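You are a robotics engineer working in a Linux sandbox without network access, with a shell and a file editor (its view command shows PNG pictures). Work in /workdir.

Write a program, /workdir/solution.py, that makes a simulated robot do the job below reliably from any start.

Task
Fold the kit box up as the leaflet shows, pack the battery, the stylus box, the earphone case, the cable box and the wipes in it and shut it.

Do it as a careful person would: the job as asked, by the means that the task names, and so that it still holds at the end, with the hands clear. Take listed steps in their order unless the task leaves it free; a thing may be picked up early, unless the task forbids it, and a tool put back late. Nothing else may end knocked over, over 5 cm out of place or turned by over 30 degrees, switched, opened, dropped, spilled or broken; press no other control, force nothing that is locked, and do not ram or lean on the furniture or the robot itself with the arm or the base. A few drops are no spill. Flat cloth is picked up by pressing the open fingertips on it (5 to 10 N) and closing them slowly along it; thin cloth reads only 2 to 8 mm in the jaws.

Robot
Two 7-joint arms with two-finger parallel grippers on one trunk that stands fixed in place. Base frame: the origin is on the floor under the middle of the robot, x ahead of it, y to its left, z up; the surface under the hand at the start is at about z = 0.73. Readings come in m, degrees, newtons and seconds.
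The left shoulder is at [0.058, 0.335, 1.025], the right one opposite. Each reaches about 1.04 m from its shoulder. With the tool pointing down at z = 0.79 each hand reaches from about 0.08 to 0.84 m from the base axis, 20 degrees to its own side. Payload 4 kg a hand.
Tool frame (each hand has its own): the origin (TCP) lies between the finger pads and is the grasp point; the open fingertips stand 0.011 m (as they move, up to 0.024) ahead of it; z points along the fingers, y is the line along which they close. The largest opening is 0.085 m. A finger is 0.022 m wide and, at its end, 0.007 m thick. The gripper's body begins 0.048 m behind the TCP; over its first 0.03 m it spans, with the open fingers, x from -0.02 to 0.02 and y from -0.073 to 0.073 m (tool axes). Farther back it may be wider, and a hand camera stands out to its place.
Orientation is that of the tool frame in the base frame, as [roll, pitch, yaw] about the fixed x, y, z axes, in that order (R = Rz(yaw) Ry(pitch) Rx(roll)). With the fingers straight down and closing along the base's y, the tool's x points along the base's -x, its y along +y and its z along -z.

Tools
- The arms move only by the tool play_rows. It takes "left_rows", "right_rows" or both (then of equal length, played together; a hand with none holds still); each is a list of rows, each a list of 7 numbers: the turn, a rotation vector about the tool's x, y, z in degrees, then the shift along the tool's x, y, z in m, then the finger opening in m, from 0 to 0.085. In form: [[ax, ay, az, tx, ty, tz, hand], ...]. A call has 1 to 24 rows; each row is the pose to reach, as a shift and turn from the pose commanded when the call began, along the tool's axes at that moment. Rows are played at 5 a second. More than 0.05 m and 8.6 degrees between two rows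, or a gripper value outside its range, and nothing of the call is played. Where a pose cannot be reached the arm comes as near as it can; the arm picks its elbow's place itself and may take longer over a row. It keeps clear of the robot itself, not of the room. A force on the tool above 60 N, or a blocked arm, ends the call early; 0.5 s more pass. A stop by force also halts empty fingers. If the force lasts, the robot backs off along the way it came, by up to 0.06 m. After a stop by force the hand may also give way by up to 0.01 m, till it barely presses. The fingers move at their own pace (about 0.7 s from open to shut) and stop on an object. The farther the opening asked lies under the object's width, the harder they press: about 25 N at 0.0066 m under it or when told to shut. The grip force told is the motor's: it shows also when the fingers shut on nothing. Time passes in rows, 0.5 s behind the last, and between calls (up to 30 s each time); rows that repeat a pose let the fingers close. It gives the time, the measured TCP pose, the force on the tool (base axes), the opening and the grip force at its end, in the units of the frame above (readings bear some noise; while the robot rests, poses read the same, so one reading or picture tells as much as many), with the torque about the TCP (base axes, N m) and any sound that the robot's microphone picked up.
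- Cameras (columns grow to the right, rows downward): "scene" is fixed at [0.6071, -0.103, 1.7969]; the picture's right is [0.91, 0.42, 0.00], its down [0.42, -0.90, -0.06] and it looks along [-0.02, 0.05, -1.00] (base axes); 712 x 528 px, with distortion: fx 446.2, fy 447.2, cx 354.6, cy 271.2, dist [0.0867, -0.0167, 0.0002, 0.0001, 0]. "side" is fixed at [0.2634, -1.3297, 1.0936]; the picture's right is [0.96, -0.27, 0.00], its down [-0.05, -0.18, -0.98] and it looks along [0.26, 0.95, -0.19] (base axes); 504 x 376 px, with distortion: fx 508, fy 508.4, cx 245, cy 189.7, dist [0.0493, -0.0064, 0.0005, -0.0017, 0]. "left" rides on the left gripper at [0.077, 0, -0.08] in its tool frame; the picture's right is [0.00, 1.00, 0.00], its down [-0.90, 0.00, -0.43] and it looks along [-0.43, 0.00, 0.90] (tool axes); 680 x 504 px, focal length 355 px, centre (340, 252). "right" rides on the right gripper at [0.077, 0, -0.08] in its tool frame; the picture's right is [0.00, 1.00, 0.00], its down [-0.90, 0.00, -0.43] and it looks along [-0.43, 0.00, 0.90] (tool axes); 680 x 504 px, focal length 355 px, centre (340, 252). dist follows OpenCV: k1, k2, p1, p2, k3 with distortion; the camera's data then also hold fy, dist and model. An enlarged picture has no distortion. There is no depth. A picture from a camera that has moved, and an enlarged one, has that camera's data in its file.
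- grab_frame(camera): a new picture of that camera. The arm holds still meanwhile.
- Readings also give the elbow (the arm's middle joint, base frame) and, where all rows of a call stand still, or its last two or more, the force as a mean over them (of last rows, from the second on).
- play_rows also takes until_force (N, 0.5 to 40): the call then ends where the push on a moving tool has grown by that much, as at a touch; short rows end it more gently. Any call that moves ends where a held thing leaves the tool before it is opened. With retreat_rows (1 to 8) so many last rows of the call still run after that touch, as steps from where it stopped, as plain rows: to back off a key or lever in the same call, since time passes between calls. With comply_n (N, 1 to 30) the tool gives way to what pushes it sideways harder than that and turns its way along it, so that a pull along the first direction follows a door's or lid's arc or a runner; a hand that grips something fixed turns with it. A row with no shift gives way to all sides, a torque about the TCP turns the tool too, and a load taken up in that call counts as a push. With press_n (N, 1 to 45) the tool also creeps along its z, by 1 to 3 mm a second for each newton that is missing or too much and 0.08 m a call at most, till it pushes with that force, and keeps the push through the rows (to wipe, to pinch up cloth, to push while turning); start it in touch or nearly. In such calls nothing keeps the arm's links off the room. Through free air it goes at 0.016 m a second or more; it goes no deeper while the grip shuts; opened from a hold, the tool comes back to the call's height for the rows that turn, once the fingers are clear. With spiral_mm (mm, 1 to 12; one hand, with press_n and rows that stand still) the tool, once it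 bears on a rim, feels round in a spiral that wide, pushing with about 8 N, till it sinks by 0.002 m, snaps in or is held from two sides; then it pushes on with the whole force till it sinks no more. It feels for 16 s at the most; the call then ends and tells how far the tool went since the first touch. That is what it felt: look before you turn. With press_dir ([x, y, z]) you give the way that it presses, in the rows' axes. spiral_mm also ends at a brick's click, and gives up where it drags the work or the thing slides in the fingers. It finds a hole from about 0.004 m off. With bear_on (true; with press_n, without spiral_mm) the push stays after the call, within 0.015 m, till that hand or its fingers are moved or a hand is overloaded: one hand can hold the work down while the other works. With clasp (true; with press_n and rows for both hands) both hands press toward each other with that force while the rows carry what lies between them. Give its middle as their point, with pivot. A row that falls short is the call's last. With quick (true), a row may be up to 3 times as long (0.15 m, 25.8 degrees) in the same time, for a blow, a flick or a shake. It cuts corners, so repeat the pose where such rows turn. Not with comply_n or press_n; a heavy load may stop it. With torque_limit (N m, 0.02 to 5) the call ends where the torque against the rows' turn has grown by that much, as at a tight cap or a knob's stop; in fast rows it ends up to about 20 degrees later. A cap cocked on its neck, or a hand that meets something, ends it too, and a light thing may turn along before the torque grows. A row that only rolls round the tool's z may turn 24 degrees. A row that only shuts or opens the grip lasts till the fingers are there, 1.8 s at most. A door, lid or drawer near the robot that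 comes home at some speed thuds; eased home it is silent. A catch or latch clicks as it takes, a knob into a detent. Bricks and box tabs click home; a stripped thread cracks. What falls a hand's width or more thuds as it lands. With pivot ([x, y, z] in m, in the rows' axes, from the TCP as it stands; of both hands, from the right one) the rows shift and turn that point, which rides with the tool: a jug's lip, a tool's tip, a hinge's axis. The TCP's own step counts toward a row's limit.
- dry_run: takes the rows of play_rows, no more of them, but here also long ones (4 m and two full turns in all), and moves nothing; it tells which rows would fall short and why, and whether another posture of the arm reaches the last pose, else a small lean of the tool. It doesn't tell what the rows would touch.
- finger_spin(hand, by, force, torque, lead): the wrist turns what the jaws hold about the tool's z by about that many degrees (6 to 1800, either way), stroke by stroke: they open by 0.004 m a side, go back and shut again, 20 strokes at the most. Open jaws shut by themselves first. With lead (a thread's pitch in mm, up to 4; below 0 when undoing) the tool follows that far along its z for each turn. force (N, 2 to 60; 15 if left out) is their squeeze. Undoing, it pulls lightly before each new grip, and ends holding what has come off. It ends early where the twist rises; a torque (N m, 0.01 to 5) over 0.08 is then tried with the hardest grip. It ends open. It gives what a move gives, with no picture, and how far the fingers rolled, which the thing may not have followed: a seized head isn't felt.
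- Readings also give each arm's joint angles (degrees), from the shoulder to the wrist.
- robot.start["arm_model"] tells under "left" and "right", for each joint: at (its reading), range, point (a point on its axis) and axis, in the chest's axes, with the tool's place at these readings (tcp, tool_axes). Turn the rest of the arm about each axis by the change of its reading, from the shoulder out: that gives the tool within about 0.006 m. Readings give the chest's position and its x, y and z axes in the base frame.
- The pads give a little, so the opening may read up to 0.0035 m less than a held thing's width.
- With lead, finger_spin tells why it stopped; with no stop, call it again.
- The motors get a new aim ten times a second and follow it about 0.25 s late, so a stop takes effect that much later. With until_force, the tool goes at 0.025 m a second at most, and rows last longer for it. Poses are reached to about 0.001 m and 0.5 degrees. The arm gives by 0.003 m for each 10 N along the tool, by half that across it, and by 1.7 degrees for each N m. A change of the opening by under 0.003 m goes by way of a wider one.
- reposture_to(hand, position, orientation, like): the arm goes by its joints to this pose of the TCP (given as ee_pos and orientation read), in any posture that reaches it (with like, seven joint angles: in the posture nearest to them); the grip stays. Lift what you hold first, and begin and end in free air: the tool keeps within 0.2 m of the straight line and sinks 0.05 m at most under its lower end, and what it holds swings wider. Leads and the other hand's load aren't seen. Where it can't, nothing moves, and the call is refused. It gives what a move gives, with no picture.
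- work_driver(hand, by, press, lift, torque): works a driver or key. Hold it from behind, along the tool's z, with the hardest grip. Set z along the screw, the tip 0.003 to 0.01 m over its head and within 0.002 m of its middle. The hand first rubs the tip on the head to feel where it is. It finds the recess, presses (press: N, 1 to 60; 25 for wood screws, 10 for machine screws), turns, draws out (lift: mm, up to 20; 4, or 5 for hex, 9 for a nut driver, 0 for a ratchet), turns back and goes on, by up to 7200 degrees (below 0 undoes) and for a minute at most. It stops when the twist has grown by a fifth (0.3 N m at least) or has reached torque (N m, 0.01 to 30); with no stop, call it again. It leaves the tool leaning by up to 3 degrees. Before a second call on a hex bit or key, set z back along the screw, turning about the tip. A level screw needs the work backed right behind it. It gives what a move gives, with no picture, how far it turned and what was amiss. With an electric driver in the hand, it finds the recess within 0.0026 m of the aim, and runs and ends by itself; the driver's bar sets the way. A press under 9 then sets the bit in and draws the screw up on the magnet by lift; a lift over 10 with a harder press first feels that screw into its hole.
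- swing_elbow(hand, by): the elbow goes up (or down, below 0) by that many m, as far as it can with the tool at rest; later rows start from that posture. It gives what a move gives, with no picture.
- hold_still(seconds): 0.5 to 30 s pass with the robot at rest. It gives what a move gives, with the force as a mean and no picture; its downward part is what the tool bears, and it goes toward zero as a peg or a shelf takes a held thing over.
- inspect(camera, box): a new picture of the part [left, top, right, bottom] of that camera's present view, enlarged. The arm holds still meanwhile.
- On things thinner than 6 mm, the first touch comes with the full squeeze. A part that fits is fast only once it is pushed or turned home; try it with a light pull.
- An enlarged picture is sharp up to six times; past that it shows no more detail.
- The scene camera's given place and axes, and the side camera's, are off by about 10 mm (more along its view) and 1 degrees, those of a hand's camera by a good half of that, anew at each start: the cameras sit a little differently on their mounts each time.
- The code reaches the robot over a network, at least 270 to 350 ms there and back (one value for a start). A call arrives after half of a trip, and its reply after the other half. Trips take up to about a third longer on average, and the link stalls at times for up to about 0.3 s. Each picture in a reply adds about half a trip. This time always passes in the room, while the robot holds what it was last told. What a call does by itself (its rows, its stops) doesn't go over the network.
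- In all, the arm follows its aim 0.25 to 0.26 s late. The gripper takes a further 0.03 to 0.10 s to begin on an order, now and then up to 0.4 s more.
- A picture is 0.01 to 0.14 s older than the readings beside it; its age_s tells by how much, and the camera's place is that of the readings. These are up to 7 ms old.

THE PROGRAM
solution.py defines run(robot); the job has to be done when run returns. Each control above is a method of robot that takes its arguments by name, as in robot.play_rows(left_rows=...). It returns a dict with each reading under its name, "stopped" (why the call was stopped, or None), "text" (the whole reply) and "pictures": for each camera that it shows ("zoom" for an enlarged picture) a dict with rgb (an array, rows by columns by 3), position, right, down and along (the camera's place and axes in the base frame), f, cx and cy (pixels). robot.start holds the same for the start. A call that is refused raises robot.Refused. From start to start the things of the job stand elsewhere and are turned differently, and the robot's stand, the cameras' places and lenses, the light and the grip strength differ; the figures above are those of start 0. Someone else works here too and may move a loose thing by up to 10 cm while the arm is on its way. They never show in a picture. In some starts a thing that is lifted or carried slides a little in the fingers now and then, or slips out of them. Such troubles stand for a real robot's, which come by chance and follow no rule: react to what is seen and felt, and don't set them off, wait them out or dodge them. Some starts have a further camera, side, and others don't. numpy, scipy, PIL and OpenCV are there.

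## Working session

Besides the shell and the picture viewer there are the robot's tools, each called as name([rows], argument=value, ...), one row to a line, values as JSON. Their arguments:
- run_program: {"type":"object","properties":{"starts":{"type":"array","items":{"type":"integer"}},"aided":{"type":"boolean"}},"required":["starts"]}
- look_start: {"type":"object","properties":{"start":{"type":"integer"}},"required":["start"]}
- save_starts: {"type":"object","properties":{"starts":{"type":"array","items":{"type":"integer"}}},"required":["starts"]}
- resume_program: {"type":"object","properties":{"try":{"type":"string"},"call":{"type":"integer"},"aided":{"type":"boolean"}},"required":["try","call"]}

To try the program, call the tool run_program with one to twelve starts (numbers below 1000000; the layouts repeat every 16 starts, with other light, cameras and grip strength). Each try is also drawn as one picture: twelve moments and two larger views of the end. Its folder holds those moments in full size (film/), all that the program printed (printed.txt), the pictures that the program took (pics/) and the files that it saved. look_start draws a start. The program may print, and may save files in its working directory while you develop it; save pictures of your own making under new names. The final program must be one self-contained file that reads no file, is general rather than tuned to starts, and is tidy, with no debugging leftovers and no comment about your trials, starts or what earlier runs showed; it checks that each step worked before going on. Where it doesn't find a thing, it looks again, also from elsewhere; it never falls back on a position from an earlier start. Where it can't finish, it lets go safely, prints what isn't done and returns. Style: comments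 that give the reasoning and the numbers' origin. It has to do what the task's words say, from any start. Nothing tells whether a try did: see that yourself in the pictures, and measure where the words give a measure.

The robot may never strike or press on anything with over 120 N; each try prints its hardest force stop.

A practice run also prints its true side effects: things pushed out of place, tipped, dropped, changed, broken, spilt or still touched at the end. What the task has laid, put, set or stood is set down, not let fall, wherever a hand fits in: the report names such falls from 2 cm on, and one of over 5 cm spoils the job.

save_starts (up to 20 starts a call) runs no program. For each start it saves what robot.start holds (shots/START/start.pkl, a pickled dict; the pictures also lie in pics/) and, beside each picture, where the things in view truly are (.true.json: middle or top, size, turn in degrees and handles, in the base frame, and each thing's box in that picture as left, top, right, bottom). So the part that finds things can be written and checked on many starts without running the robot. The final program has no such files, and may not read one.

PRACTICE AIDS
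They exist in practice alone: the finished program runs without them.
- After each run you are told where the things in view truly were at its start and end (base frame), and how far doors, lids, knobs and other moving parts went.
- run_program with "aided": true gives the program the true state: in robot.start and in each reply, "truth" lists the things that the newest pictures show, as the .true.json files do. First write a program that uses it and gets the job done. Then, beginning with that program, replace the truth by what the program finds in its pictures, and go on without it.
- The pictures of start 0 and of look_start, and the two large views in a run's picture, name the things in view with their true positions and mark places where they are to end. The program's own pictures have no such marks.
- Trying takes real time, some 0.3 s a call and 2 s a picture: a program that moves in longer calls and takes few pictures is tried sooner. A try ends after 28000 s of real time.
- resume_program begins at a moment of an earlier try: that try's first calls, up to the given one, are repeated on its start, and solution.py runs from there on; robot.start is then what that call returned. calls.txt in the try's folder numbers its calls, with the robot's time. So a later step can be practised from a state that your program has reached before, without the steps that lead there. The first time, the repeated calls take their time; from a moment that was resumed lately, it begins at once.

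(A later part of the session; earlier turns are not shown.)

```bash
cd /workdir && wc -l src/*.py && cat src/a_motion.py && cat dev/mk
```

```text
  273 src/a_motion.py
  321 src/b_see.py
  537 src/c_fold.py
  238 src/d_pack.py
   23 src/e_main.py
 1392 total
import itertools
import math
import re
from collections import namedtuple
from contextlib import suppress

import cv2
import numpy as np
from scipy.ndimage import map_coordinates
from scipy.spatial import ConvexHull
from scipy.spatial.transform import Rotation

# Lengths are in mm, angles in degrees and forces in N; metres appear only in calls to the robot.
TABLE = 730.0
UP = np.array([0.0, 0.0, 1.0])
SHOULDER = {"left": np.array([58.0, 335.0, 1025.0]), "right": np.array([58.0, -335.0, 1025.0])}
OTHER = {"left": "right", "right": "left"}
# Headings of the hand that its last joint allows, with some margin.
HEADINGS = {"left": (-205, 105), "right": (-95, 205)}


class Trouble(Exception):
    """A step did not work and cannot be mended."""


class OutOfReach(Trouble):
    """A hand stopped well short of its place."""


def vec(*values):
    return np.array(values, float)


def sin(angle):
    return math.sin(math.radians(angle))


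def cos(angle):
    return math.cos(math.radians(angle))


def turn(axis, angle):
    return Rotation.from_rotvec(np.asarray(axis, float) * angle, degrees=True).as_matrix()


def pointing(heading, lean=0.0, toward=0.0):
    """Fingers down, camera side toward `heading`; the wrist then leans to the azimuth `toward`."""
    return turn([-sin(toward), cos(toward), 0], lean) @ turn(UP, heading) @ np.diag([1.0, -1.0, -1.0])


def finger_reach(opening):
    """How far the fingertips stand ahead of the TCP: 57 mm links swing them from 24 (shut) to 11 (open)."""
    return math.sqrt(57.0 ** 2 - (opening / 2 - 6.5) ** 2) - 32.7


def lowest_corner(attitude, opening):
    """How far below the middle of the fingertips their lowest corner lies (pads 22 mm wide, 6 thick)."""
    return 11 * abs(attitude[2, 0]) + (6 + opening / 2) * abs(attitude[2, 1])


def lean_for_reach(hand, tip, attitude):
    """Leans the tool about its tip just enough to keep the wrist 262 to 708 mm from the shoulder.

    The arm's own limits, from its model, are 243 and 735 mm; the wrist lies 333 mm behind the tip.
    A lean about the line along which the jaws close leaves the pads upright, so that one is preferred.
    """
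    for _ in range(100):
        out = tip - 333 * attitude[:, 2] - SHOULDER[hand]
        span = np.linalg.norm(out)
        if 262 <= span <= 708:
            break
        axis = vec(-out[1], out[0], 0)
        axis = axis + 15 * attitude[:, 1] * (axis @ attitude[:, 1])
        attitude = turn(axis / np.linalg.norm(axis), 0.5 if span < 262 else -0.5) @ attitude
    return attitude


class Frame:
    """A frame on the table top: its origin in base x, y and its yaw."""

    def __init__(self, x=0.0, y=0.0, yaw=0.0):
        self.origin = vec(x, y, TABLE)
        self.yaw = yaw

    @property
    def axes(self):
        return turn(UP, self.yaw)

    def to_base(self, point):
        return self.origin + np.asarray(point, float) @ self.axes.T

    def to_local(self, point):
        return (np.asarray(point, float) - self.origin) @ self.axes


BASE = Frame()

# A waypoint: where the fingertips are to be, the tool's attitude, the opening, and the force that is
# expected on the fingertips there. What is None stays as it was; STAY repeats the pose for one row.
To = namedtuple("To", "tip attitude opening load", defaults=(None, None, None, (0, 0, 0)))
STAY = To()


class Arms:
    """Moves the fingertips along waypoints that are given in a table frame."""

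    def __init__(self, robot):
        self.robot = robot
        self.now = robot.start
        self.clicks = 0
        self.aim, self.wanted, self.opening = {}, {}, {}
        for hand in SHOULDER:
            self.take_aim(hand)
            self.wanted[hand] = self.aim[hand][1]
            self.opening[hand] = min(85.0, max(0.0, self.width(hand)))

    def pose(self, hand):
        attitude = Rotation.from_euler("xyz", self.now[hand + "_orientation"], degrees=True)
        return 1000 * np.array(self.now[hand + "_ee_pos"]), attitude.as_matrix()

    def width(self, hand):
        return 1000 * self.now[hand + "_gripper_width"]

    def force(self, hand):
        return np.array(self.now[hand + "_ft_force"], float)

    def tip(self, hand):
        position, attitude = self.pose(hand)
        opening = self.width(hand)
        return position + attitude[:, 2] * finger_reach(opening) - UP * lowest_corner(attitude, opening)

    def heading(self, hand):
        attitude = self.wanted[hand]
        heading = math.degrees(math.atan2(attitude[1, 0] + attitude[0, 1], attitude[0, 0] - attitude[1, 1]))
        middle = np.mean(HEADINGS[hand])
        return middle + (heading - middle + 180) % 360 - 180

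    def take_aim(self, hand):
        self.aim[hand] = self.pose(hand)

    @staticmethod
    def give(hand, point):
        """The arm's measured compliance (mm/N). It grows with the reach, and a lift also swings the tip outward."""
        out = (point - SHOULDER[hand]) / 1000
        reach = math.hypot(out[0], out[1])
        swing, lift = max(0.28, 0.42 * reach), max(0.7, 0.3 + 1.18 * reach ** 2)
        axes = turn(UP, math.degrees(math.atan2(out[1], out[0])))
        return axes @ np.array([[0.7, 0, swing], [0, 0.78, 0], [swing, 0, lift]]) @ axes.T

    def _goals(self, hand, way, frame, from_touch, bend):
        position, attitude = self.aim[hand]
        opening, bias = self.opening[hand], 0.0

        def tcp_for(tip):
            return tip + UP * lowest_corner(attitude, opening) - attitude[:, 2] * finger_reach(opening)

        if from_touch:
            bias = position - tcp_for(self.tip(hand)) + self.give(hand, self.tip(hand)) @ self.force(hand)
        goals = [(position, attitude, opening)]
        for point in way:
            if point.attitude is not None:
                self.wanted[hand] = frame.axes @ point.attitude
            if point.opening is not None:
                opening = point.opening
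            if point.tip is not None:
                tip = frame.to_base(point.tip)
                attitude = lean_for_reach(hand, tip, self.wanted[hand])
                past = bias - self.give(hand, tip) @ frame.axes @ np.asarray(point.load, float)
                position = tcp_for(tip) + past * bend / max(bend, np.linalg.norm(past))
            goals.append((position, attitude, opening))
        return goals

    def move(self, frame, ways, step=45.0, touching=(), bend=29.0, **options):
        """Plays the hands' waypoints side by side in rows of at most `step` mm and 8 degrees.

        The arm is soft, so it is aimed past each point by what the point's load will bend it, but by no more
        than `bend`: stretched out, an arm that stays over 30 mm from its aim counts as blocked.
        For the hands in `touching`, the compliance model's present error is taken out of the whole way.
        Returns False if a force ended the move early.
        """
        count = max(len(way) for way in ways.values())
        goals = {hand: self._goals(hand, list(way) + [STAY] * (count - len(way)), frame, hand in touching, bend)
                 for hand, way in ways.items()}
        poses = {hand: [] for hand in ways}
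        for leg in range(count):
            legs = {hand: (*goals[hand][leg][:2], *goals[hand][leg + 1]) for hand in ways}
            swings = {hand: Rotation.from_matrix(a1 @ a0.T).as_rotvec(degrees=True)
                      for hand, (_, a0, _, a1, _) in legs.items()}
            rows = max(max(np.linalg.norm(p1 - p0) / step, np.linalg.norm(swings[hand]) / 8.0)
                       for hand, (p0, _, p1, _, _) in legs.items())
            rows = max(1, math.ceil(rows - 1e-6))
            for hand, (p0, a0, p1, _, opening) in legs.items():
                poses[hand] += [(p0 + (p1 - p0) * k / rows, turn(swings[hand], k / rows) @ a0, opening)
                                for k in range(1, rows + 1)]
        for first in range(0, len(next(iter(poses.values()))), 24):
            if not self._play({hand: rows[first:first + 24] for hand, rows in poses.items()}, options):
                return False
        return True

    def _play(self, poses, options):
        rows = {}
        for hand, way in poses.items():
            p0, a0 = self.aim[hand]
            rows[hand + "_rows"] = [[*Rotation.from_matrix(a0.T @ a).as_rotvec(degrees=True).tolist(),
                                     *(a0.T @ (p - p0) / 1000).tolist(), opening / 1000] for p, a, opening in way]
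        self.now = self.robot.play_rows(**rows, **options)
        self.clicks += self.now.get("heard", "").count("click")
        # A row that falls short is the call's last. After that or a stop, rows count from where the hand has got to.
        short = {key.split()[0]: int(re.search(r"\d+", text)[0]) for key, text in self.now.items() if "out of reach" in key}
        for hand, way in poses.items():
            *self.aim[hand], self.opening[hand] = way[min(short.values(), default=0) - 1]
        for hand in SHOULDER if self.now["stopped"] else short:
            self.take_aim(hand)
        for hand in short:
            self.wanted[hand] = self.aim[hand][1]
        if short and any(np.linalg.norm(self.aim[hand][0] - way[-1][0]) > 20 for hand, way in poses.items()):
            raise OutOfReach(f"the {' and '.join(short)} hand cannot reach its place")
        return not self.now["stopped"]

    def rise(self, hand, height):
        """Lifts the fingertips straight up to at least that height over the table, and tells where they then are."""
        tip = BASE.to_local(self.tip(hand))
        if tip[2] < height - 5:
            tip[2] = height
            self.move(BASE, {hand: [To(tip)]})
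        return tip

    def travel(self, hand, frame, tip, heading, lean=0.0, toward=0.0, opening=None):
        """Goes straight to a point and turns the way that the last joint can go, which may be the long way round."""
        start, first = frame.to_local(self.tip(hand)), self.heading(hand) - frame.yaw
        count = 1 + int(abs(heading - first) / 120)
        way = []
        for share in np.arange(1, count + 1) / count:
            back = (heading - first) * (share - 1)
            way.append(To(start + (tip - start) * share, pointing(heading + back, lean, toward + back), opening))
        try:
            return self.move(frame, {hand: way})
        except OutOfReach:
            # The elbow has drifted till a joint came to its end. High above the things, the arm takes a fresh posture.
            goal = frame.to_base(tip)
            self.reposture(hand, vec(*goal[:2], TABLE + self.rise(hand, 220)[2]), frame.axes @ way[-1].attitude)
            return self.move(frame, {hand: way[-1:]})

    def reposture(self, hand, tip, attitude):
        """Goes by the joints to a posture with the elbow up and outward, and the last joint far from its ends."""
        reachable = lean_for_reach(hand, tip, attitude)
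        self.now = self.robot.reposture_to(
            hand=hand, position=((tip - reachable[:, 2] * finger_reach(self.opening[hand])) / 1000).tolist(),
            orientation=Rotation.from_matrix(reachable).as_euler("xyz", degrees=True).tolist(), like=[-20, 23, -54, 98, 19, 70, -38])
        self.take_aim(hand)
        self.wanted[hand] = attitude

    def raise_elbow(self, hand, height):
        self.now = self.robot.swing_elbow(hand=hand, by=height / 1000)

    def park(self, hands=SHOULDER):
        """Takes the hands high up and to their own sides, out of the scene camera's view of the work."""
        for hand in hands:
            self.rise(hand, 250)
        self.move(BASE, {hand: [To((380, 420 * np.sign(SHOULDER[hand][1]), 290))] for hand in hands})

    def withdraw(self):
        """Sets down by touch whatever is in the jaws, lets go of it and lifts the hands clear."""
        for hand in SHOULDER:
            self.wanted[hand] = self.aim[hand][1]
            if self.width(hand) > self.opening[hand] + 1.5:
                self.move(BASE, {hand: [To((*self.tip(hand)[:2], 2))]}, until_force=4)
                self.move(BASE, {hand: [To(opening=min(85, self.width(hand) + 20)), STAY, STAY]})
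            self.rise(hand, 200)

    def home(self, aside):
        for hand, side in (("left", 1), ("right", -1)):
            self.reposture(hand, vec(400, aside * side, TABLE + 280), pointing(0))
#!/bin/bash
cd /workdir; cat src/*.py dev/dbg.py dev/$1.py > solution.py; python3 -c "import ast;ast.parse(open('solution.py').read())"; date
```

```bash
cd /workdir && cat src/b_see.py
```

```text
# The blank as measured in the pictures. Box frame: origin under the floor's middle, X along the walls and
# away from the robot, Y toward the front wall. Creases lie in the middle of the 3 mm card.
CARD = 3.0
HALF_X, HALF_Y = 116.5, 76.5
WALL = 45.0
WALL_TOP = 6.6
EAR_Y = 73.0
INNER = 43.5
LID_X, LID_END = 113.0, -265.0
WING = 36.0
TUCK = 37.0
PANEL = -LID_END - HALF_Y


def strip(half_width, y0, y1):
    return [(-half_width, y0), (half_width, y0), (half_width, y1), (-half_width, y1)]


# Each panel: the one it hangs on, and its flat outline, which begins with the crease. Paired ones are given for +X.
PANELS = {
    "floor": (None, strip(HALF_X, -HALF_Y, HALF_Y)),
    "front wall": ("floor", strip(HALF_X, HALF_Y, HALF_Y + WALL)),
    "wall top": ("front wall", strip(HALF_X, HALF_Y + WALL, HALF_Y + WALL + WALL_TOP)),
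    "inner wall": ("wall top", strip(112.5, HALF_Y + WALL + WALL_TOP, HALF_Y + WALL + WALL_TOP + INNER)),
    "back wall": ("floor", strip(HALF_X, -HALF_Y, -HALF_Y - WALL)),
    "lid": ("back wall", strip(LID_X, -HALF_Y - WALL, LID_END)),
    "tuck flap": ("lid", [(-107.5, LID_END), (107.5, LID_END), (96.5, LID_END - TUCK), (-96.5, LID_END - TUCK)]),
}
for _side in (1, -1):
    for _name, _parent, _outline in (
            ("side", "floor", [(HALF_X, -EAR_Y), (HALF_X, EAR_Y), (HALF_X + WALL, EAR_Y), (HALF_X + WALL, -EAR_Y)]),
            ("front ear", ("side", _side), [(119, EAR_Y), (160, EAR_Y), (160, 113), (150, 131.5), (119, 131.5)]),
            ("back ear", ("side", _side), [(119, -EAR_Y), (160, -EAR_Y), (160, -107), (150, -125.5), (119, -125.5)]),
            ("tab", "inner wall", [(47, 171.6), (81, 171.6), (78, 174.4), (50, 174.4)]),
            ("wing", "lid", [(LID_X, -128), (LID_X, -257.5), (LID_X + WING, -247), (LID_X + WING, -175), (144, -158), (132, -141)])):
        PANELS[_name, _side] = (_parent, [(_side * x, y) for x, y in _outline])


class Model:
    """A thing's colour and its shape: convex slabs, each an array [variant, face, corner, xyz].

    The first variant is the likeliest shape; any others are its extremes, as a flap may spring back more or less.
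    """

    def __init__(self, colour, slabs, spacing, rounding):
        self.colour, self.slabs, self.spacing, self.rounding = colour, slabs, spacing, rounding
        self.size = max(np.abs(slab[..., :2]).max() for slab in slabs)
        points, ahead = [], []
        for slab in slabs:
            for face, corner in itertools.product(range(2), range(slab.shape[2])):
                a, b = slab[:, face, corner - 1], slab[:, face, corner]
                length = np.linalg.norm(b[0] - a[0])
                for along in np.arange(3, length - 3, spacing):
                    points.append(a + (b - a) * along / length)
                    ahead.append(a[0] + (b - a)[0] * (along + 1) / length)
        self.points, self.ahead = np.stack(points, axis=1), np.array(ahead)

    def clearance(self, view, frame, spots, variants=1):
        """How far spots of the table lie outside the model's silhouette in a view."""
        hulls = [ConvexHull(view.cast(frame.to_base(slab[:variants].reshape(-1, 3)))).equations for slab in self.slabs]
        return np.min([(spots @ hull[:, :2].T + hull[:, 2]).max(axis=-1) for hull in hulls], axis=0)

    def silhouette(self, view, frame):
        """The model's points on its silhouette, the outward normals there, and by how much each may be off."""
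        spots = view.cast(frame.to_base(self.points))
        normals = (view.cast(frame.to_base(self.ahead)) - spots[0]) @ [[0, 1], [-1, 0]]
        normals /= np.linalg.norm(normals, axis=1, keepdims=True)
        steps = vec(1, 4, 8)[:, None]
        out, back = ((self.clearance(view, frame, spots[0] + way * steps[..., None] * normals) > 0.8 * steps - 0.5).all(axis=0)
                     for way in (1, -1))
        doubt = np.maximum(np.ptp((spots * normals).sum(axis=-1), axis=0) / 2, -self.clearance(view, frame, spots[0], None))
        on = out != back
        return self.points[0, on], np.where(out[:, None], normals, -normals)[on], doubt[on]


def box_model(folds):
    """The box with its creases folded as given: panel name -> (angle, uncertainty); the others lie flat."""
    def folded(name, points, errors):
        parent, outline = PANELS[name]
        if parent is None:
            return points
        a, b, c = (vec(*corner, CARD / 2) for corner in outline[:3])
        axis = (b - a) / np.linalg.norm(b - a) * np.sign(np.cross(b - a, c - a)[2])
        angle, uncertainty = folds.get(name, (0, 0))
        return folded(parent, a + (points - a) @ turn(axis, angle + errors[0] * uncertainty).T, errors[::-1])

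    slabs = []
    for name, (_, outline) in PANELS.items():
        flat = np.array([[(*corner, z) for corner in outline] for z in (0, CARD)], float)
        slabs.append(np.array([folded(name, flat, errors) for errors in [(0, 0), *itertools.product((-1, 1), repeat=2)]]))
    return Model(CARD_COLOUR, slabs, spacing=5, rounding=0.02)


def block_model(thing, base=CARD / 2):
    """A thing that lies along its frame's X; by default it may lie on the table or on the card."""
    width, length, height = thing.size
    slab = [[(x, y, base + z) for x, y in strip(length / 2, -width / 2, width / 2)] for z in (0, height)]
    return Model(thing.colour, [np.array([slab], float)], spacing=2, rounding=1.0)


# Colours are (red - green, blue - green) over the mean of the three, once the table has been made grey.
CARD_COLOUR = (0.175, -0.22)
WHITE = (0.0, 0.0)


class View:
    """A picture that is read on the plane of the table, with the camera's mounting error taken out."""

    def __init__(self, camera, picture, mount, grey=None):
        """`grey` is the table's colour in an earlier picture of this camera; each camera has its own cast."""
        self.camera, self.picture, self.box = camera, picture, None
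        self.rgb = cv2.GaussianBlur(np.asarray(picture["rgb"], np.float32), (0, 0), 0.7)
        self.remount(mount)
        table = self.read(np.mgrid[300:750:12, -500:400:12].T.reshape(-1, 2).astype(float))
        table = table[table.min(axis=1) > 45]
        if grey is None:
            # In a wide view, card and floor are warmer than the table, and under a tenth of it is cooler.
            by_warmth = table[np.argsort((table[:, 0] - table[:, 2]) / table.sum(axis=1))]
            grey = np.median(by_warmth[len(table) // 10:len(table) // 5], axis=0)
        table = table[np.ptp(table / grey, axis=1) < 0.13 * (table / grey).max(axis=1)]
        self.grey = np.median(table, axis=0) if len(table) > 10 else grey

    def remount(self, mount):
        """`mount` is the camera's shift (mm) and turn (degrees) along its own axes."""
        axes = np.array([self.picture[key] for key in ("right", "down", "along")], float)
        self.position = 1000 * np.asarray(self.picture["position"], float) + mount[:3] @ axes
        self.axes = turn(mount[3:], 1) @ axes

    def cast(self, points):
        """The spots of the table that points of the room hide."""
        rays = points - self.position
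        return self.position[:2] + rays[..., :2] * (TABLE - self.position[2]) / np.minimum(rays[..., 2:], -10)

    def rays(self, spots):
        return (np.dstack([spots[..., 0], spots[..., 1], 0 * spots[..., 0] + TABLE]).reshape(*spots.shape[:-1], 3)
                - self.position) @ self.axes.T

    def read(self, spots):
        """The colours at spots of the table; NaN outside the picture."""
        x, y, z = np.moveaxis(self.rays(spots), -1, 0)
        x, y = x / np.maximum(z, 1), y / np.maximum(z, 1)
        k1, k2, p1, p2, k3 = self.picture.get("dist", np.zeros(5))
        r2 = np.minimum(x * x + y * y, 3)
        radial = 1 + r2 * (k1 + r2 * (k2 + r2 * k3))
        x, y = x * radial + 2 * p1 * x * y + p2 * (r2 + 2 * x * x), y * radial + p1 * (r2 + 2 * y * y) + 2 * p2 * x * y
        pixels = [self.picture.get("fy", self.picture["f"]) * y + self.picture["cy"] - 0.5,
                  self.picture["f"] * x + self.picture["cx"] - 0.5]
        return np.stack([map_coordinates(self.rgb[..., k], pixels, order=1, cval=np.nan) for k in range(3)], axis=-1)

    def tint(self, spots):
        rgb = self.read(spots) / self.grey
        light = rgb.mean(axis=-1)
        return (rgb[..., ::2] - rgb[..., 1:2]) / (light[..., None] + 0.03), light

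    def likeness(self, spots, colour, linear=False):
        """0 for the table, 1 for the colour. Shadows leave the tint as it is; white is told by its brightness.

        The `linear` form grows with the light, so that a blurred edge has its steepest step in the right place.
        """
        tint, light = self.tint(spots)
        if colour == WHITE:
            if self.box:
                # Between the walls and under a hand there is up to a third less light, and no table to mistake for white.
                inside = (np.abs((spots - self.box.origin[:2]) @ self.box.axes[:2, :2]) < (HALF_X, HALF_Y)).all(axis=-1)
                light = light * (1 + 0.45 * inside)
            level = np.clip((light - 1.05) / 0.3, -3 * linear, 1 + 2 * linear)
            return level * np.clip(3 - np.linalg.norm(tint, axis=-1) / 0.08, 0, 1)
        along, across = np.moveaxis(tint @ [[colour[0], -colour[1]], [colour[1], colour[0]]] / np.dot(colour, colour), -1, 0)
        # Card is what is left between grey and the stronger red and yellow of the things.
        along = along * np.clip(5 - 2.5 * along, 0, 1) if colour == CARD_COLOUR else np.minimum(along, 1.3)
        level = along * light if linear else np.clip(2 * along - 0.6, 0, 1)
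        return level * np.clip(2.5 - 6 * np.abs(across), 0, 1)

    def spill(self, model, frame):
        """The share of a band, 5 to 13 mm outside the model's silhouette, that shows the model's colour."""
        points, normals, doubt = model.silhouette(self, frame)
        spots = self.cast(frame.to_base(points)) + (vec(5, 9, 13)[:, None] + doubt)[..., None] * normals
        return np.mean(np.nan_to_num(self.likeness(spots, model.colour)) ** 2)

    def edges(self, model, frame, reach):
        """Looks across the silhouette, `reach` mm either way, for the step from the model's colour to another."""
        points, normals, doubt = model.silhouette(self, frame)
        offsets = np.arange(-reach - 3, reach + 3.1, 0.5)
        spots = self.cast(frame.to_base(points))
        profiles = self.likeness(spots[:, None] + offsets[:, None] * normals[:, None], model.colour, linear=True)
        gaps = offsets[6:-6, None] - offsets
        kernel = gaps * np.exp(-gaps ** 2 / 3) * (np.abs(gaps) <= 3)
        steps = np.nan_to_num(profiles) @ (kernel / kernel[0].clip(0).sum()).T
        steps[np.isnan(profiles) @ (np.abs(gaps) <= 3).T] = 0
        best = np.argmax(steps * (1 - 0.4 * np.abs(offsets[6:-6]) / reach), axis=1)
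        peak = steps.clip(0) ** 4 * (np.abs(np.arange(steps.shape[1]) - best[:, None]) <= 3)
        found = steps[np.arange(len(best)), best] > 0.2
        offset = (peak @ offsets[6:-6])[found] / peak.sum(axis=1)[found]
        return points[found], normals[found], self.rays(spots[found] + offset[:, None] * normals[found]), doubt[found]

    def search(self, model, middle, span, yaws, unseen=0.0):
        """The pose within `span` of `middle` where the model's colour best fills its silhouette and ends there.

        `unseen` is the likeness that is assumed outside the picture.
        """
        cell, band = model.size / 60 + 1.2, model.size / 20 + 7

        def grid(half):
            x, y = (np.arange(-math.ceil(h / cell), math.ceil(h / cell) + 1) * cell for h in half)
            return middle + np.stack(np.meshgrid(x, y, indexing="ij"), axis=-1)

        margin = np.full(2, 1.25 * model.size + 2 * band)
        scene = np.nan_to_num(self.likeness(grid(span + margin), model.colour), nan=unseen).astype(np.float32)
        best = (-1.0, None)
        for yaw in yaws:
            clear = model.clearance(self, Frame(*middle, yaw), grid(margin))
            inside, ring = clear < -1, (clear > 1) & (clear < band)
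            scores = cv2.matchTemplate(scene, np.float32(inside / inside.sum() - ring / ring.sum()), cv2.TM_CCORR)
            shift = (np.unravel_index(scores.argmax(), scores.shape) - (vec(*scores.shape) - 1) / 2) * cell
            if scores.max() > best[0]:
                best = (scores.max(), Frame(*(middle + shift), yaw))
        return best


class Eyes:
    """Takes pictures and fits models to them. The flat blank also serves to calibrate the three cameras."""

    CAMERAS = ("scene", "left", "right")
    # How far the cameras' mounts are usually off (mm and degrees), from the robot's description.
    SPREAD = vec(10, 10, 20, 1, 1, 1, *[6, 6, 6, 0.6, 0.6, 0.6] * 2)

    def __init__(self, robot):
        self.robot = robot
        self.scene = robot.start["pictures"]["scene"]
        self.mounts = np.zeros((3, 6))
        self.knowledge = np.diag(self.SPREAD ** -2)
        self.greys = {camera: View(camera, robot.start["pictures"][camera], np.zeros(6)).grey for camera in self.CAMERAS}

    def view(self, camera, picture=None):
        picture = picture or self.robot.grab_frame(camera=camera)["pictures"][camera]
        return View(camera, picture, self.mounts[self.CAMERAS.index(camera)], self.greys[camera])

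    def close_up(self, middle, half):
        """The scene camera's enlarged picture of a square of the table."""
        whole = self.view("scene", self.scene)
        x, y, z = whole.rays(middle + half * np.array([(1, 0), (0, 1), (-1, 0), (0, -1)])).T
        height, width = whole.rgb.shape[:2]
        u = np.clip(whole.picture["f"] * x / z + whole.picture["cx"], 0, width)
        v = np.clip(whole.picture["f"] * y / z + whole.picture["cy"], 0, height)
        reply = self.robot.inspect(camera="scene", box=[int(u.min()), int(v.min()), int(u.max()), int(v.max())])
        return self.view("scene", reply["pictures"]["zoom"])

    def fit(self, model, frame, views, reaches, calibrate=False, seen=None):
        """Moves a model till its silhouette lies on the edges in the views.

        Returns the pose and its support: how many mm of edge hold it in its least sure direction.
        The unknowns are x, y, yaw, a swell of the outline by blur or rounded edges, and the cameras' mounts.
        The edges are looked for anew within each of `reaches`, unless those of the first round are given as `seen`.
        """
        x = prior = vec(*frame.origin[:2], frame.yaw, 0, *self.mounts.ravel())
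        free = len(x) if calibrate else 4
        known = np.zeros((free, free))
        known[:4, :4] = np.diag(vec(reaches[0], reaches[0], 60 * reaches[0] / model.size, model.rounding) ** -2)
        known[4:, 4:] = self.knowledge[:free - 4, :free - 4]

        def misfit(x):
            gaps = []
            for view, (points, normals, rays, _) in zip(views, seen):
                view.remount(x[4:].reshape(3, 6)[self.CAMERAS.index(view.camera)])
                gap = view.cast(view.position + rays @ view.axes) - view.cast(Frame(*x[:3]).to_base(points))
                gaps.append((gap * normals).sum(axis=1) - x[3])
            return np.concatenate(gaps)

        for reach in reaches:
            seen = seen or [view.edges(model, Frame(*x[:3]), reach) for view in views]
            slopes = np.column_stack([(misfit(x + 0.01 * unit) - misfit(x)) / 0.01 for unit in np.eye(len(x))[:free]])
            gaps, step = misfit(x), np.zeros(free)
            trust = 1 / (1 + (np.concatenate([doubt for *_, doubt in seen]) / (1 + reach / 10)) ** 2)
            for scale in np.geomspace(2 * reach, 1.5 + reach / 5, 8):
                weights = trust * (1 + ((gaps + slopes @ step) / scale) ** 2) ** -2
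                shown = slopes.T * weights @ slopes
                step = -np.linalg.solve(shown / 4 + known, slopes.T * weights @ gaps / 4 + known @ (x - prior)[:free])
            x = x + np.pad(step, (0, len(x) - free))
            misfit(x)
            seen = None
        per_mm = vec(1, 1, 100 / model.size)
        support = model.spacing * np.linalg.eigvalsh(shown[:3, :3] * per_mm * per_mm[:, None])[0]
        # A camera that has locked on to wrong edges shows card outside the outline, or gets an unlikely mount.
        if (calibrate and support > 100 and np.abs(x[4:] / self.SPREAD).max() < 4.5
                and max(view.spill(model, Frame(*x[:3])) for view in views) < 0.05):
            self.mounts = x[4:].reshape(3, 6)
            self.knowledge = np.linalg.inv(np.linalg.inv(shown / 4 + known)[4:, 4:])
        return Frame(*x[:3]), support

    def calibrate(self, model, frame, views):
        """At first the cameras disagree by up to 40 mm, so each takes the edges from its own best pose of the model."""
        poses = [view.search(model, frame.origin[:2], vec(140, 140), frame.yaw + np.arange(-9, 10, 3), 0.5)[1] for view in views]
        note("own", *[np.round([*p.origin[:2], p.yaw]) for p in poses])
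        return self.fit(model, poses[-1], views, (30, 12, 5, 3), True, [view.edges(model, pose, 8) for view, pose in zip(views, poses)])[0]

    def find(self, model, view, middle, span):
        """Finds a block that lies within `span` of `middle`. Returns its pose, or None."""
        score, frame = view.search(model, middle, span, range(0, 180, 12))
        if score > 0.25:
            score, frame = view.search(model, frame.origin[:2], vec(16, 16), frame.yaw + np.arange(-9, 10, 3))
            frame, support = self.fit(model, frame, [view], (5, 3))
            note("find", score, support, view.spill(model, frame))
            if score > 0.52 and view.spill(model, frame) < 0.13:
                return frame
        return None

    @staticmethod
    def table_edge(views, box):
        """The table's front edge lies across the robot: coming from the blank, it is the first line where grey ends."""
        x, y = box.origin[0] + np.arange(-330, -60, 2.0), box.origin[1] + np.arange(-330, 450, 4.0)
        votes = 0
        for view in views:
            tint, light = view.tint(np.stack(np.meshgrid(x, y, indexing="ij"), axis=-1))
            grey = (np.linalg.norm(tint, axis=-1) < 0.045) & (np.abs(light - 1) < 0.3)
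            looks = cv2.blur(np.dstack([4 * tint, light]), (5, 1))
            steps = np.nan_to_num(np.linalg.norm(looks[4:-4] - looks[:-8], axis=-1)).clip(0.05, 0.25) - 0.05
            votes = votes + (steps * (grey[5:-3] & grey[8:])).sum(axis=1)
        lines = np.flatnonzero(votes >= 0.6 * votes.max())
        return float(x[2 + lines[lines >= lines[-1] - 5]].mean())
```

```bash
cd /workdir && sed -n 1,280p src/c_fold.py
```

```text
# The shut fingers are 12 mm thick and 22 mm wide at their end.
FACE = 6.0
# Where the left hand works the front wall: far enough from the middle to leave room for the right hand.
ROLL_X = -65.0
# Moment per mm of crease (N mm/mm): a peak as it breaks, at 15 to 20 degrees, then a plateau.
PEAK, PLATEAU = 1.45, 0.8


class Flap(namedtuple("Flap", "point inward height width")):
    """A flat flap: the place on its crease where it is worked, the way it folds, and its size."""

    def at(self, inward, z):
        return vec(*self.point, z) + self.n * inward

    @property
    def n(self):
        return vec(*self.inward, 0)

    def along(self, angle):
        """From the crease to the free edge, with the flap folded by `angle`."""
        return -self.n * cos(angle) + UP * sin(angle)

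    def back(self, angle):
        """The normal of its outer face."""
        return -self.n * sin(angle) - UP * cos(angle)


class Folder:
    """Folds the blank: one hand pins it to the table, the other works."""

    def __init__(self, arms, eyes):
        self.arms, self.eyes = arms, eyes
        self.box, self.table_edge, self.folds = None, None, {}
        self.holder, self.anchor, self.pressure = None, None, 0.0

    def search(self):
        """Looks for the box all over the table, with the hands out of the scene camera's way."""
        model, view = box_model(self.folds), self.eyes.view("scene")
        score, box = view.search(model, vec(500, -120), vec(280, 330), range(-48, 49, 3))
        self.box, support = self.eyes.fit(model, box, [view], (12, 5, 3))
        note("search", score, support)
        if score < 0.3 or support < 15:
            raise Trouble("the box cannot be seen")
        return view

    def survey(self):
        """Finds the blank and the table's edge, and calibrates the cameras: each hand's sees half of the blank or more."""
        self.arms.home(420)
        for height in (280, 240, 320):
            whole = self.search()
            x, y = self.box.origin[:2]
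            self.arms.move(BASE, {"left": [To((x, y + 250, height))], "right": [To((x, y - 300, height))]})
            views = [self.eyes.view(camera) for camera in Eyes.CAMERAS]
            self.box = self.eyes.calibrate(box_model({}), self.box, views)
            check(self, "found"); note(np.round(self.eyes.mounts.ravel(), 1))
            if self.eyes.mounts.any():
                self.table_edge = self.eyes.table_edge([self.eyes.view("scene", whole.picture), *views], self.box)
                check(self, "edge")
                return
            self.arms.park()
        raise Trouble("the cameras do not agree on the blank")

    def views(self):
        return [self.eyes.close_up(self.box.to_base((0, -60, 0))[:2], 300), self.eyes.view("left"), self.eyes.view("right")]

    def measure(self, strict=True):
        """Corrects the box's pose from the three cameras. Returns False if it is not near where it was.

        A true fit rests on 80 mm of edge or more and has no card outside its outline. A false one rests
        on 70 mm at the most, and a tenth or more of the band round it is card.
        """
        views, model, before = self.views(), box_model(self.folds), self.box
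        self.box, support = self.eyes.fit(model, before, views, (14, 6, 3), calibrate=not self.folds)
        note("measure", support, views[0].spill(model, self.box), *before.to_local(self.box.origin)[:2], self.box.yaw - before.yaw)
        check(self, "measured")
        if support < (30 + 500 * views[0].spill(model, self.box) if strict else 15):
            self.arms.park()
            self.search()
            return False
        return np.linalg.norm(self.box.origin - before.origin) + 3 * abs(self.box.yaw - before.yaw) < 20

    def look_from(self, **poses):
        """Brings the hands to poses over the box and measures it; if it has moved, they follow it and look again."""
        for attempt in range(5):
            self.arms.move(self.box, {hand: [pose] for hand, pose in poses.items()})
            if self.measure(strict=attempt < 2):
                return
        raise Trouble("the box cannot be measured")

    def go(self, hand, *way, touching=False, **options):
        """Moves one hand. The holder renews its pressure and leans against the worker's push meanwhile."""
        ways, in_touch = {hand: way}, [hand] if touching else []
        if self.holder not in (None, hand):
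            tip = self.tip(self.holder)
            ways[self.holder] = [STAY if point.tip is None else To(tip, load=self.brace(point.load)) for point in way]
            in_touch.append(self.holder)
        done = self.arms.move(self.box, ways, touching=in_touch, **options)
        self.follow()
        return done

    def brace(self, load):
        """Pad on card holds 0.5 of the pressure and card on table 0.38; each takes about half the push."""
        push = -0.55 * np.asarray(load, float) * (1, 1, 0)
        return UP * self.pressure + push * min(1.0, 0.42 * self.pressure / max(np.linalg.norm(push), 1e-6))

    def both(self, left, right, **options):
        return self.arms.move(self.box, {"left": left, "right": right}, **options)

    def tip(self, hand):
        return self.box.to_local(self.arms.tip(hand))

    def force(self, hand):
        return self.arms.force(hand) @ self.box.axes

    def follow(self):
        """The pads grip the card better than the table does, so the blank goes where the holder goes."""
        if self.holder:
            tip = self.arms.tip(self.holder)
            self.box.origin[:2] += (tip - self.anchor)[:2]
            self.anchor = tip

    def leaning(self, hand, x, y, toward):
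        """An attitude that bears on both pads and leans as far as it takes to reach the point."""
        for lean in range(28, 50):
            attitude = pointing(toward - 180, lean, toward)
            wrist = self.box.to_base((x, y, 40)) - 333 * self.box.axes @ attitude[:, 2]
            if np.linalg.norm(wrist - SHOULDER[hand]) < 700:
                break
        return attitude

    def press(self, force):
        """Sets the holder's pressure, as far as the arm can bear it without counting as blocked."""
        self.pressure = min(force, 26 / self.arms.give(self.holder, self.anchor)[2, 2])

    def pin(self, hand, x, y, force, attitude=None):
        self.go(hand, To((x, y, 70), attitude, 0), To((x, y, 12)), To((x, y, CARD)))
        self.holder, self.anchor = hand, self.arms.tip(hand)
        self.go(hand, To((x, y, CARD), load=UP * 0.7 * force), STAY, step=7)
        self.press(force)
        show(self, hand, "pin")

    def unpin(self, height=80):
        hand = self.holder
        tip = self.tip(hand)
        self.go(hand, To(tip, load=UP * 3), step=9, touching=True)
        self.holder = None
        self.go(hand, To(tip + UP * 10), To((*tip[:2], height)))

    def pry(self, hand, flap):
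        """Raises a flat flap by pushing on its cut edge and carrying the edge up by friction.

        Pad on edge holds half of the push, so the push is kept near three times the force that breaks
        the crease. Returns False if the fingertips did not find the edge.
        """
        n, need = flap.n, PEAK * flap.width / flap.height
        self.press((6 + 2.1 * need) / 0.88 + need + 3)
        push = min(6 + 2.1 * need, 0.8 * self.pressure)
        edge = flap.at(-flap.height - FACE, 0)
        out = edge - n * 8
        # A lean for reach lifts one corner of the pad. If that one led, it would ride over the card, so the hand turns a little.
        square = self.box.axes.T @ self.arms.wanted[hand]
        fingers = lean_for_reach(hand, self.box.to_base(edge), self.arms.wanted[hand])[:, 2] @ self.box.axes
        self.go(hand, To(out + UP * 8, turn(UP, np.clip(60 * fingers @ np.cross(UP, n), -3, 3)) @ square))
        self.go(hand, To(out, load=UP * 7), To(edge, load=UP * 8 - n * 2), To(edge, load=UP * 10 - n * 0.85 * push), STAY, step=5)
        show(self, hand, "half")
        # The forces now felt set the push exactly and ease the fingertips off the table; the edge may start to rise.
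        self.go(hand, To(self.tip(hand) * (1, 1, 0), load=UP * 8 - n * push), STAY, step=5, touching=True)
        show(self, hand, "edge")
        tip, felt = self.tip(hand), self.force(hand)
        # Fingertips that slide on the table or on top of the card meet no more than friction.
        if -felt @ n - 0.5 * felt[2] < 0.3 * push:
            self.go(hand, To(tip + UP * 8 - n * 5), To(out + UP * 30, square), step=15)
            return False
        self.box.origin += self.box.axes @ n * ((tip - edge) @ n)
        edge, arc = self.tip(hand) * (1, 1, 0), []
        for angle, share in ((0, -0.4), (3, 0.4), (7, 0.7), (12, 0.9), (18, 1), (25, 0.95), (33, 0.8), (42, 0.7), (51, 0.6), (60, 0.6)):
            load = flap.along(angle) * push * min(1, 1.5 - angle / 65) + flap.back(angle) * need * share
            if flap.height * sin(angle) > tip[2] - 1:
                arc.append(To(edge + (n + flap.along(angle)) * flap.height, load=load))
        self.go(hand, *arc, step=8, touching=True)
        show(self, hand, "arc")
        # From 45 degrees on the edge slides up the pad, so a level push takes it to square.
        self.go(hand, To(flap.at(-FACE - 3, min(self.tip(hand)[2], flap.height - 10)), square, load=-n * need), step=8)
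        show(self, hand, "square")
        return True

    def scoop(self, hand, flap):
        """Pushes a flap to square that an earlier attempt has left half raised."""
        way = [To(flap.at(-flap.height - 19, 25)), To(flap.at(-flap.height - 19, 2))]
        for angle in (25, 45, 65, 88):
            tip = flap.at(-flap.height * cos(angle) - 10, 2.5 + 0.75 * flap.height * (sin(angle) - sin(25)))
            way.append(To(tip, load=flap.back(angle) * PLATEAU * flap.width / flap.height * (angle > 25)))
        self.go(hand, *way, step=14)

    def crease(self, hand, flap, end, press, passes):
        """Pushes an upright flap over to `end`; it springs back to about 0.55 of that, more with each pass."""
        radius = flap.height - 14
        force = PLATEAU * flap.width / radius

        def on(angle, load):
            corner = flap.at(0, CARD / 2) + flap.along(angle) * radius + flap.back(angle) * CARD / 2
            return To(corner - flap.n * FACE, load=flap.back(angle) * load)

        over = [on(angle, force) for angle in np.linspace(105, end, 2 + int(end - 105) // 16)]
        over += [on(end, force + press)] + [STAY] * 3
        self.go(hand, *over, step=14)
        show(self, hand, "crease")
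        again = ([on(min(end - 15, 140), 1), on(105, 0)] + over[1:]) * (passes - 1)
        self.go(hand, *again, on(min(end - 15, 140), 1), on(100, 0), To(flap.at(-28, radius + 6)), To(flap.at(-28, 70)), step=16)

    def stands(self, hand, flap):
        """Whether the hand's camera sees the table where the outer third of the flap lay.

        A flap that has stayed flat may have shoved the blank along, so the blank is measured first.
        """
        views = self.views()
        box = self.eyes.fit(box_model(self.folds), self.box, views, (20, 8, 3))[0]
        spots = box.to_base([flap.at(-share * flap.height, 0) + np.cross(UP, flap.n) * aside
                             for share in (0.65, 0.75, 0.85) for aside in range(-25, 26, 5)])
        card = np.nan_to_num(views[Eyes.CAMERAS.index(hand)].likeness(spots[:, :2], CARD_COLOUR)).mean()
        note("stands", card, *self.box.to_local(box.origin)[:2], box.yaw - self.box.yaw); check(self, "after")
        return card < 0.4

    def fold_flap(self, hand, heading, flap, spot, toward, end, press=0.0, passes=1):
        """Folds a flap with one hand while the other, leaning `toward`, pins the blank at `spot` and stays there."""
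        holder = OTHER[hand]
        for attempt in range(4):
            attitude = self.leaning(holder, *spot, toward)
            self.look_from(**{holder: To((spot[0] + 40 * cos(toward), spot[1] + 40 * sin(toward), 100), attitude, 0),
                              hand: To(flap.at(-flap.height - 14, 100), pointing(heading), 0)})
            self.pin(holder, *spot, 22, attitude)
            pried = self.pry(hand, flap)
            if attempt and not pried:
                self.scoop(hand, flap)
            if attempt or pried:
                self.crease(hand, flap, end, press, passes)
                if self.stands(hand, flap):
                    return
            self.arms.rise(hand, 100)
            self.unpin(100)
        raise Trouble("a flap could not be folded up")

    def fold_ear(self, hand, side, end, shift=0.0):
        """Squeezes an ear flat against its side wall, from where it springs back to square.

        The push starts low and far out on the ear, or the wall would give instead of the ear's crease. Then one
        finger carries the ear round while the other backs the wall. With the wall in the jaws, the blank
        can be slid away from the robot by `shift`.
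        """
        low = 21 if end > 0 else 14

        def at(inward, past, z=low, opening=None):
            return To((side * (HALF_X - inward), end * (EAR_Y + past), z), opening=opening)

        self.go(hand, at(-40, 42, 70, 0), at(-40, 42))
        self.go(hand, at(-14, 42), at(2, 38), at(14, 29, 21), at(0, 24, 22, 48), STAY, at(0, -20, 24), To(opening=24),
                at(1.5, -20, 24, 3), STAY, STAY, step=15)
        show(self, hand, "squeeze"); see(self, "squeeze")
        if abs(shift) > 3:
            self.unpin()
            self.go(hand, To(self.tip(hand) + vec(shift, 0, 0) @ self.box.axes), STAY, step=15, touching=True)
            self.box.origin[0] += shift
        self.go(hand, To(opening=24), at(0, -20, 24, 48), at(0, 24, 24), at(0, 24, 70), step=20)

    def near_side_spot(self):
        """Where along the near side to pry, and how much table lies in front of its edge there.

        The fingertips need 18 mm of table; short of that the middle is best, or else farther from the shoulder.
        """
        def margin(y):
            return self.box.to_base((-HALF_X - WALL, y, 0))[0] - self.table_edge

        def cost(y):
            span = np.linalg.norm((self.box.to_base((-175, y, 0)) - SHOULDER["right"])[:2])
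            return 20 * max(0, 18 - margin(y)) + 2 * max(0, 262 - span) + abs(y)

        y = min(range(-45, 46, 5), key=cost)
        return y, margin(y)
```

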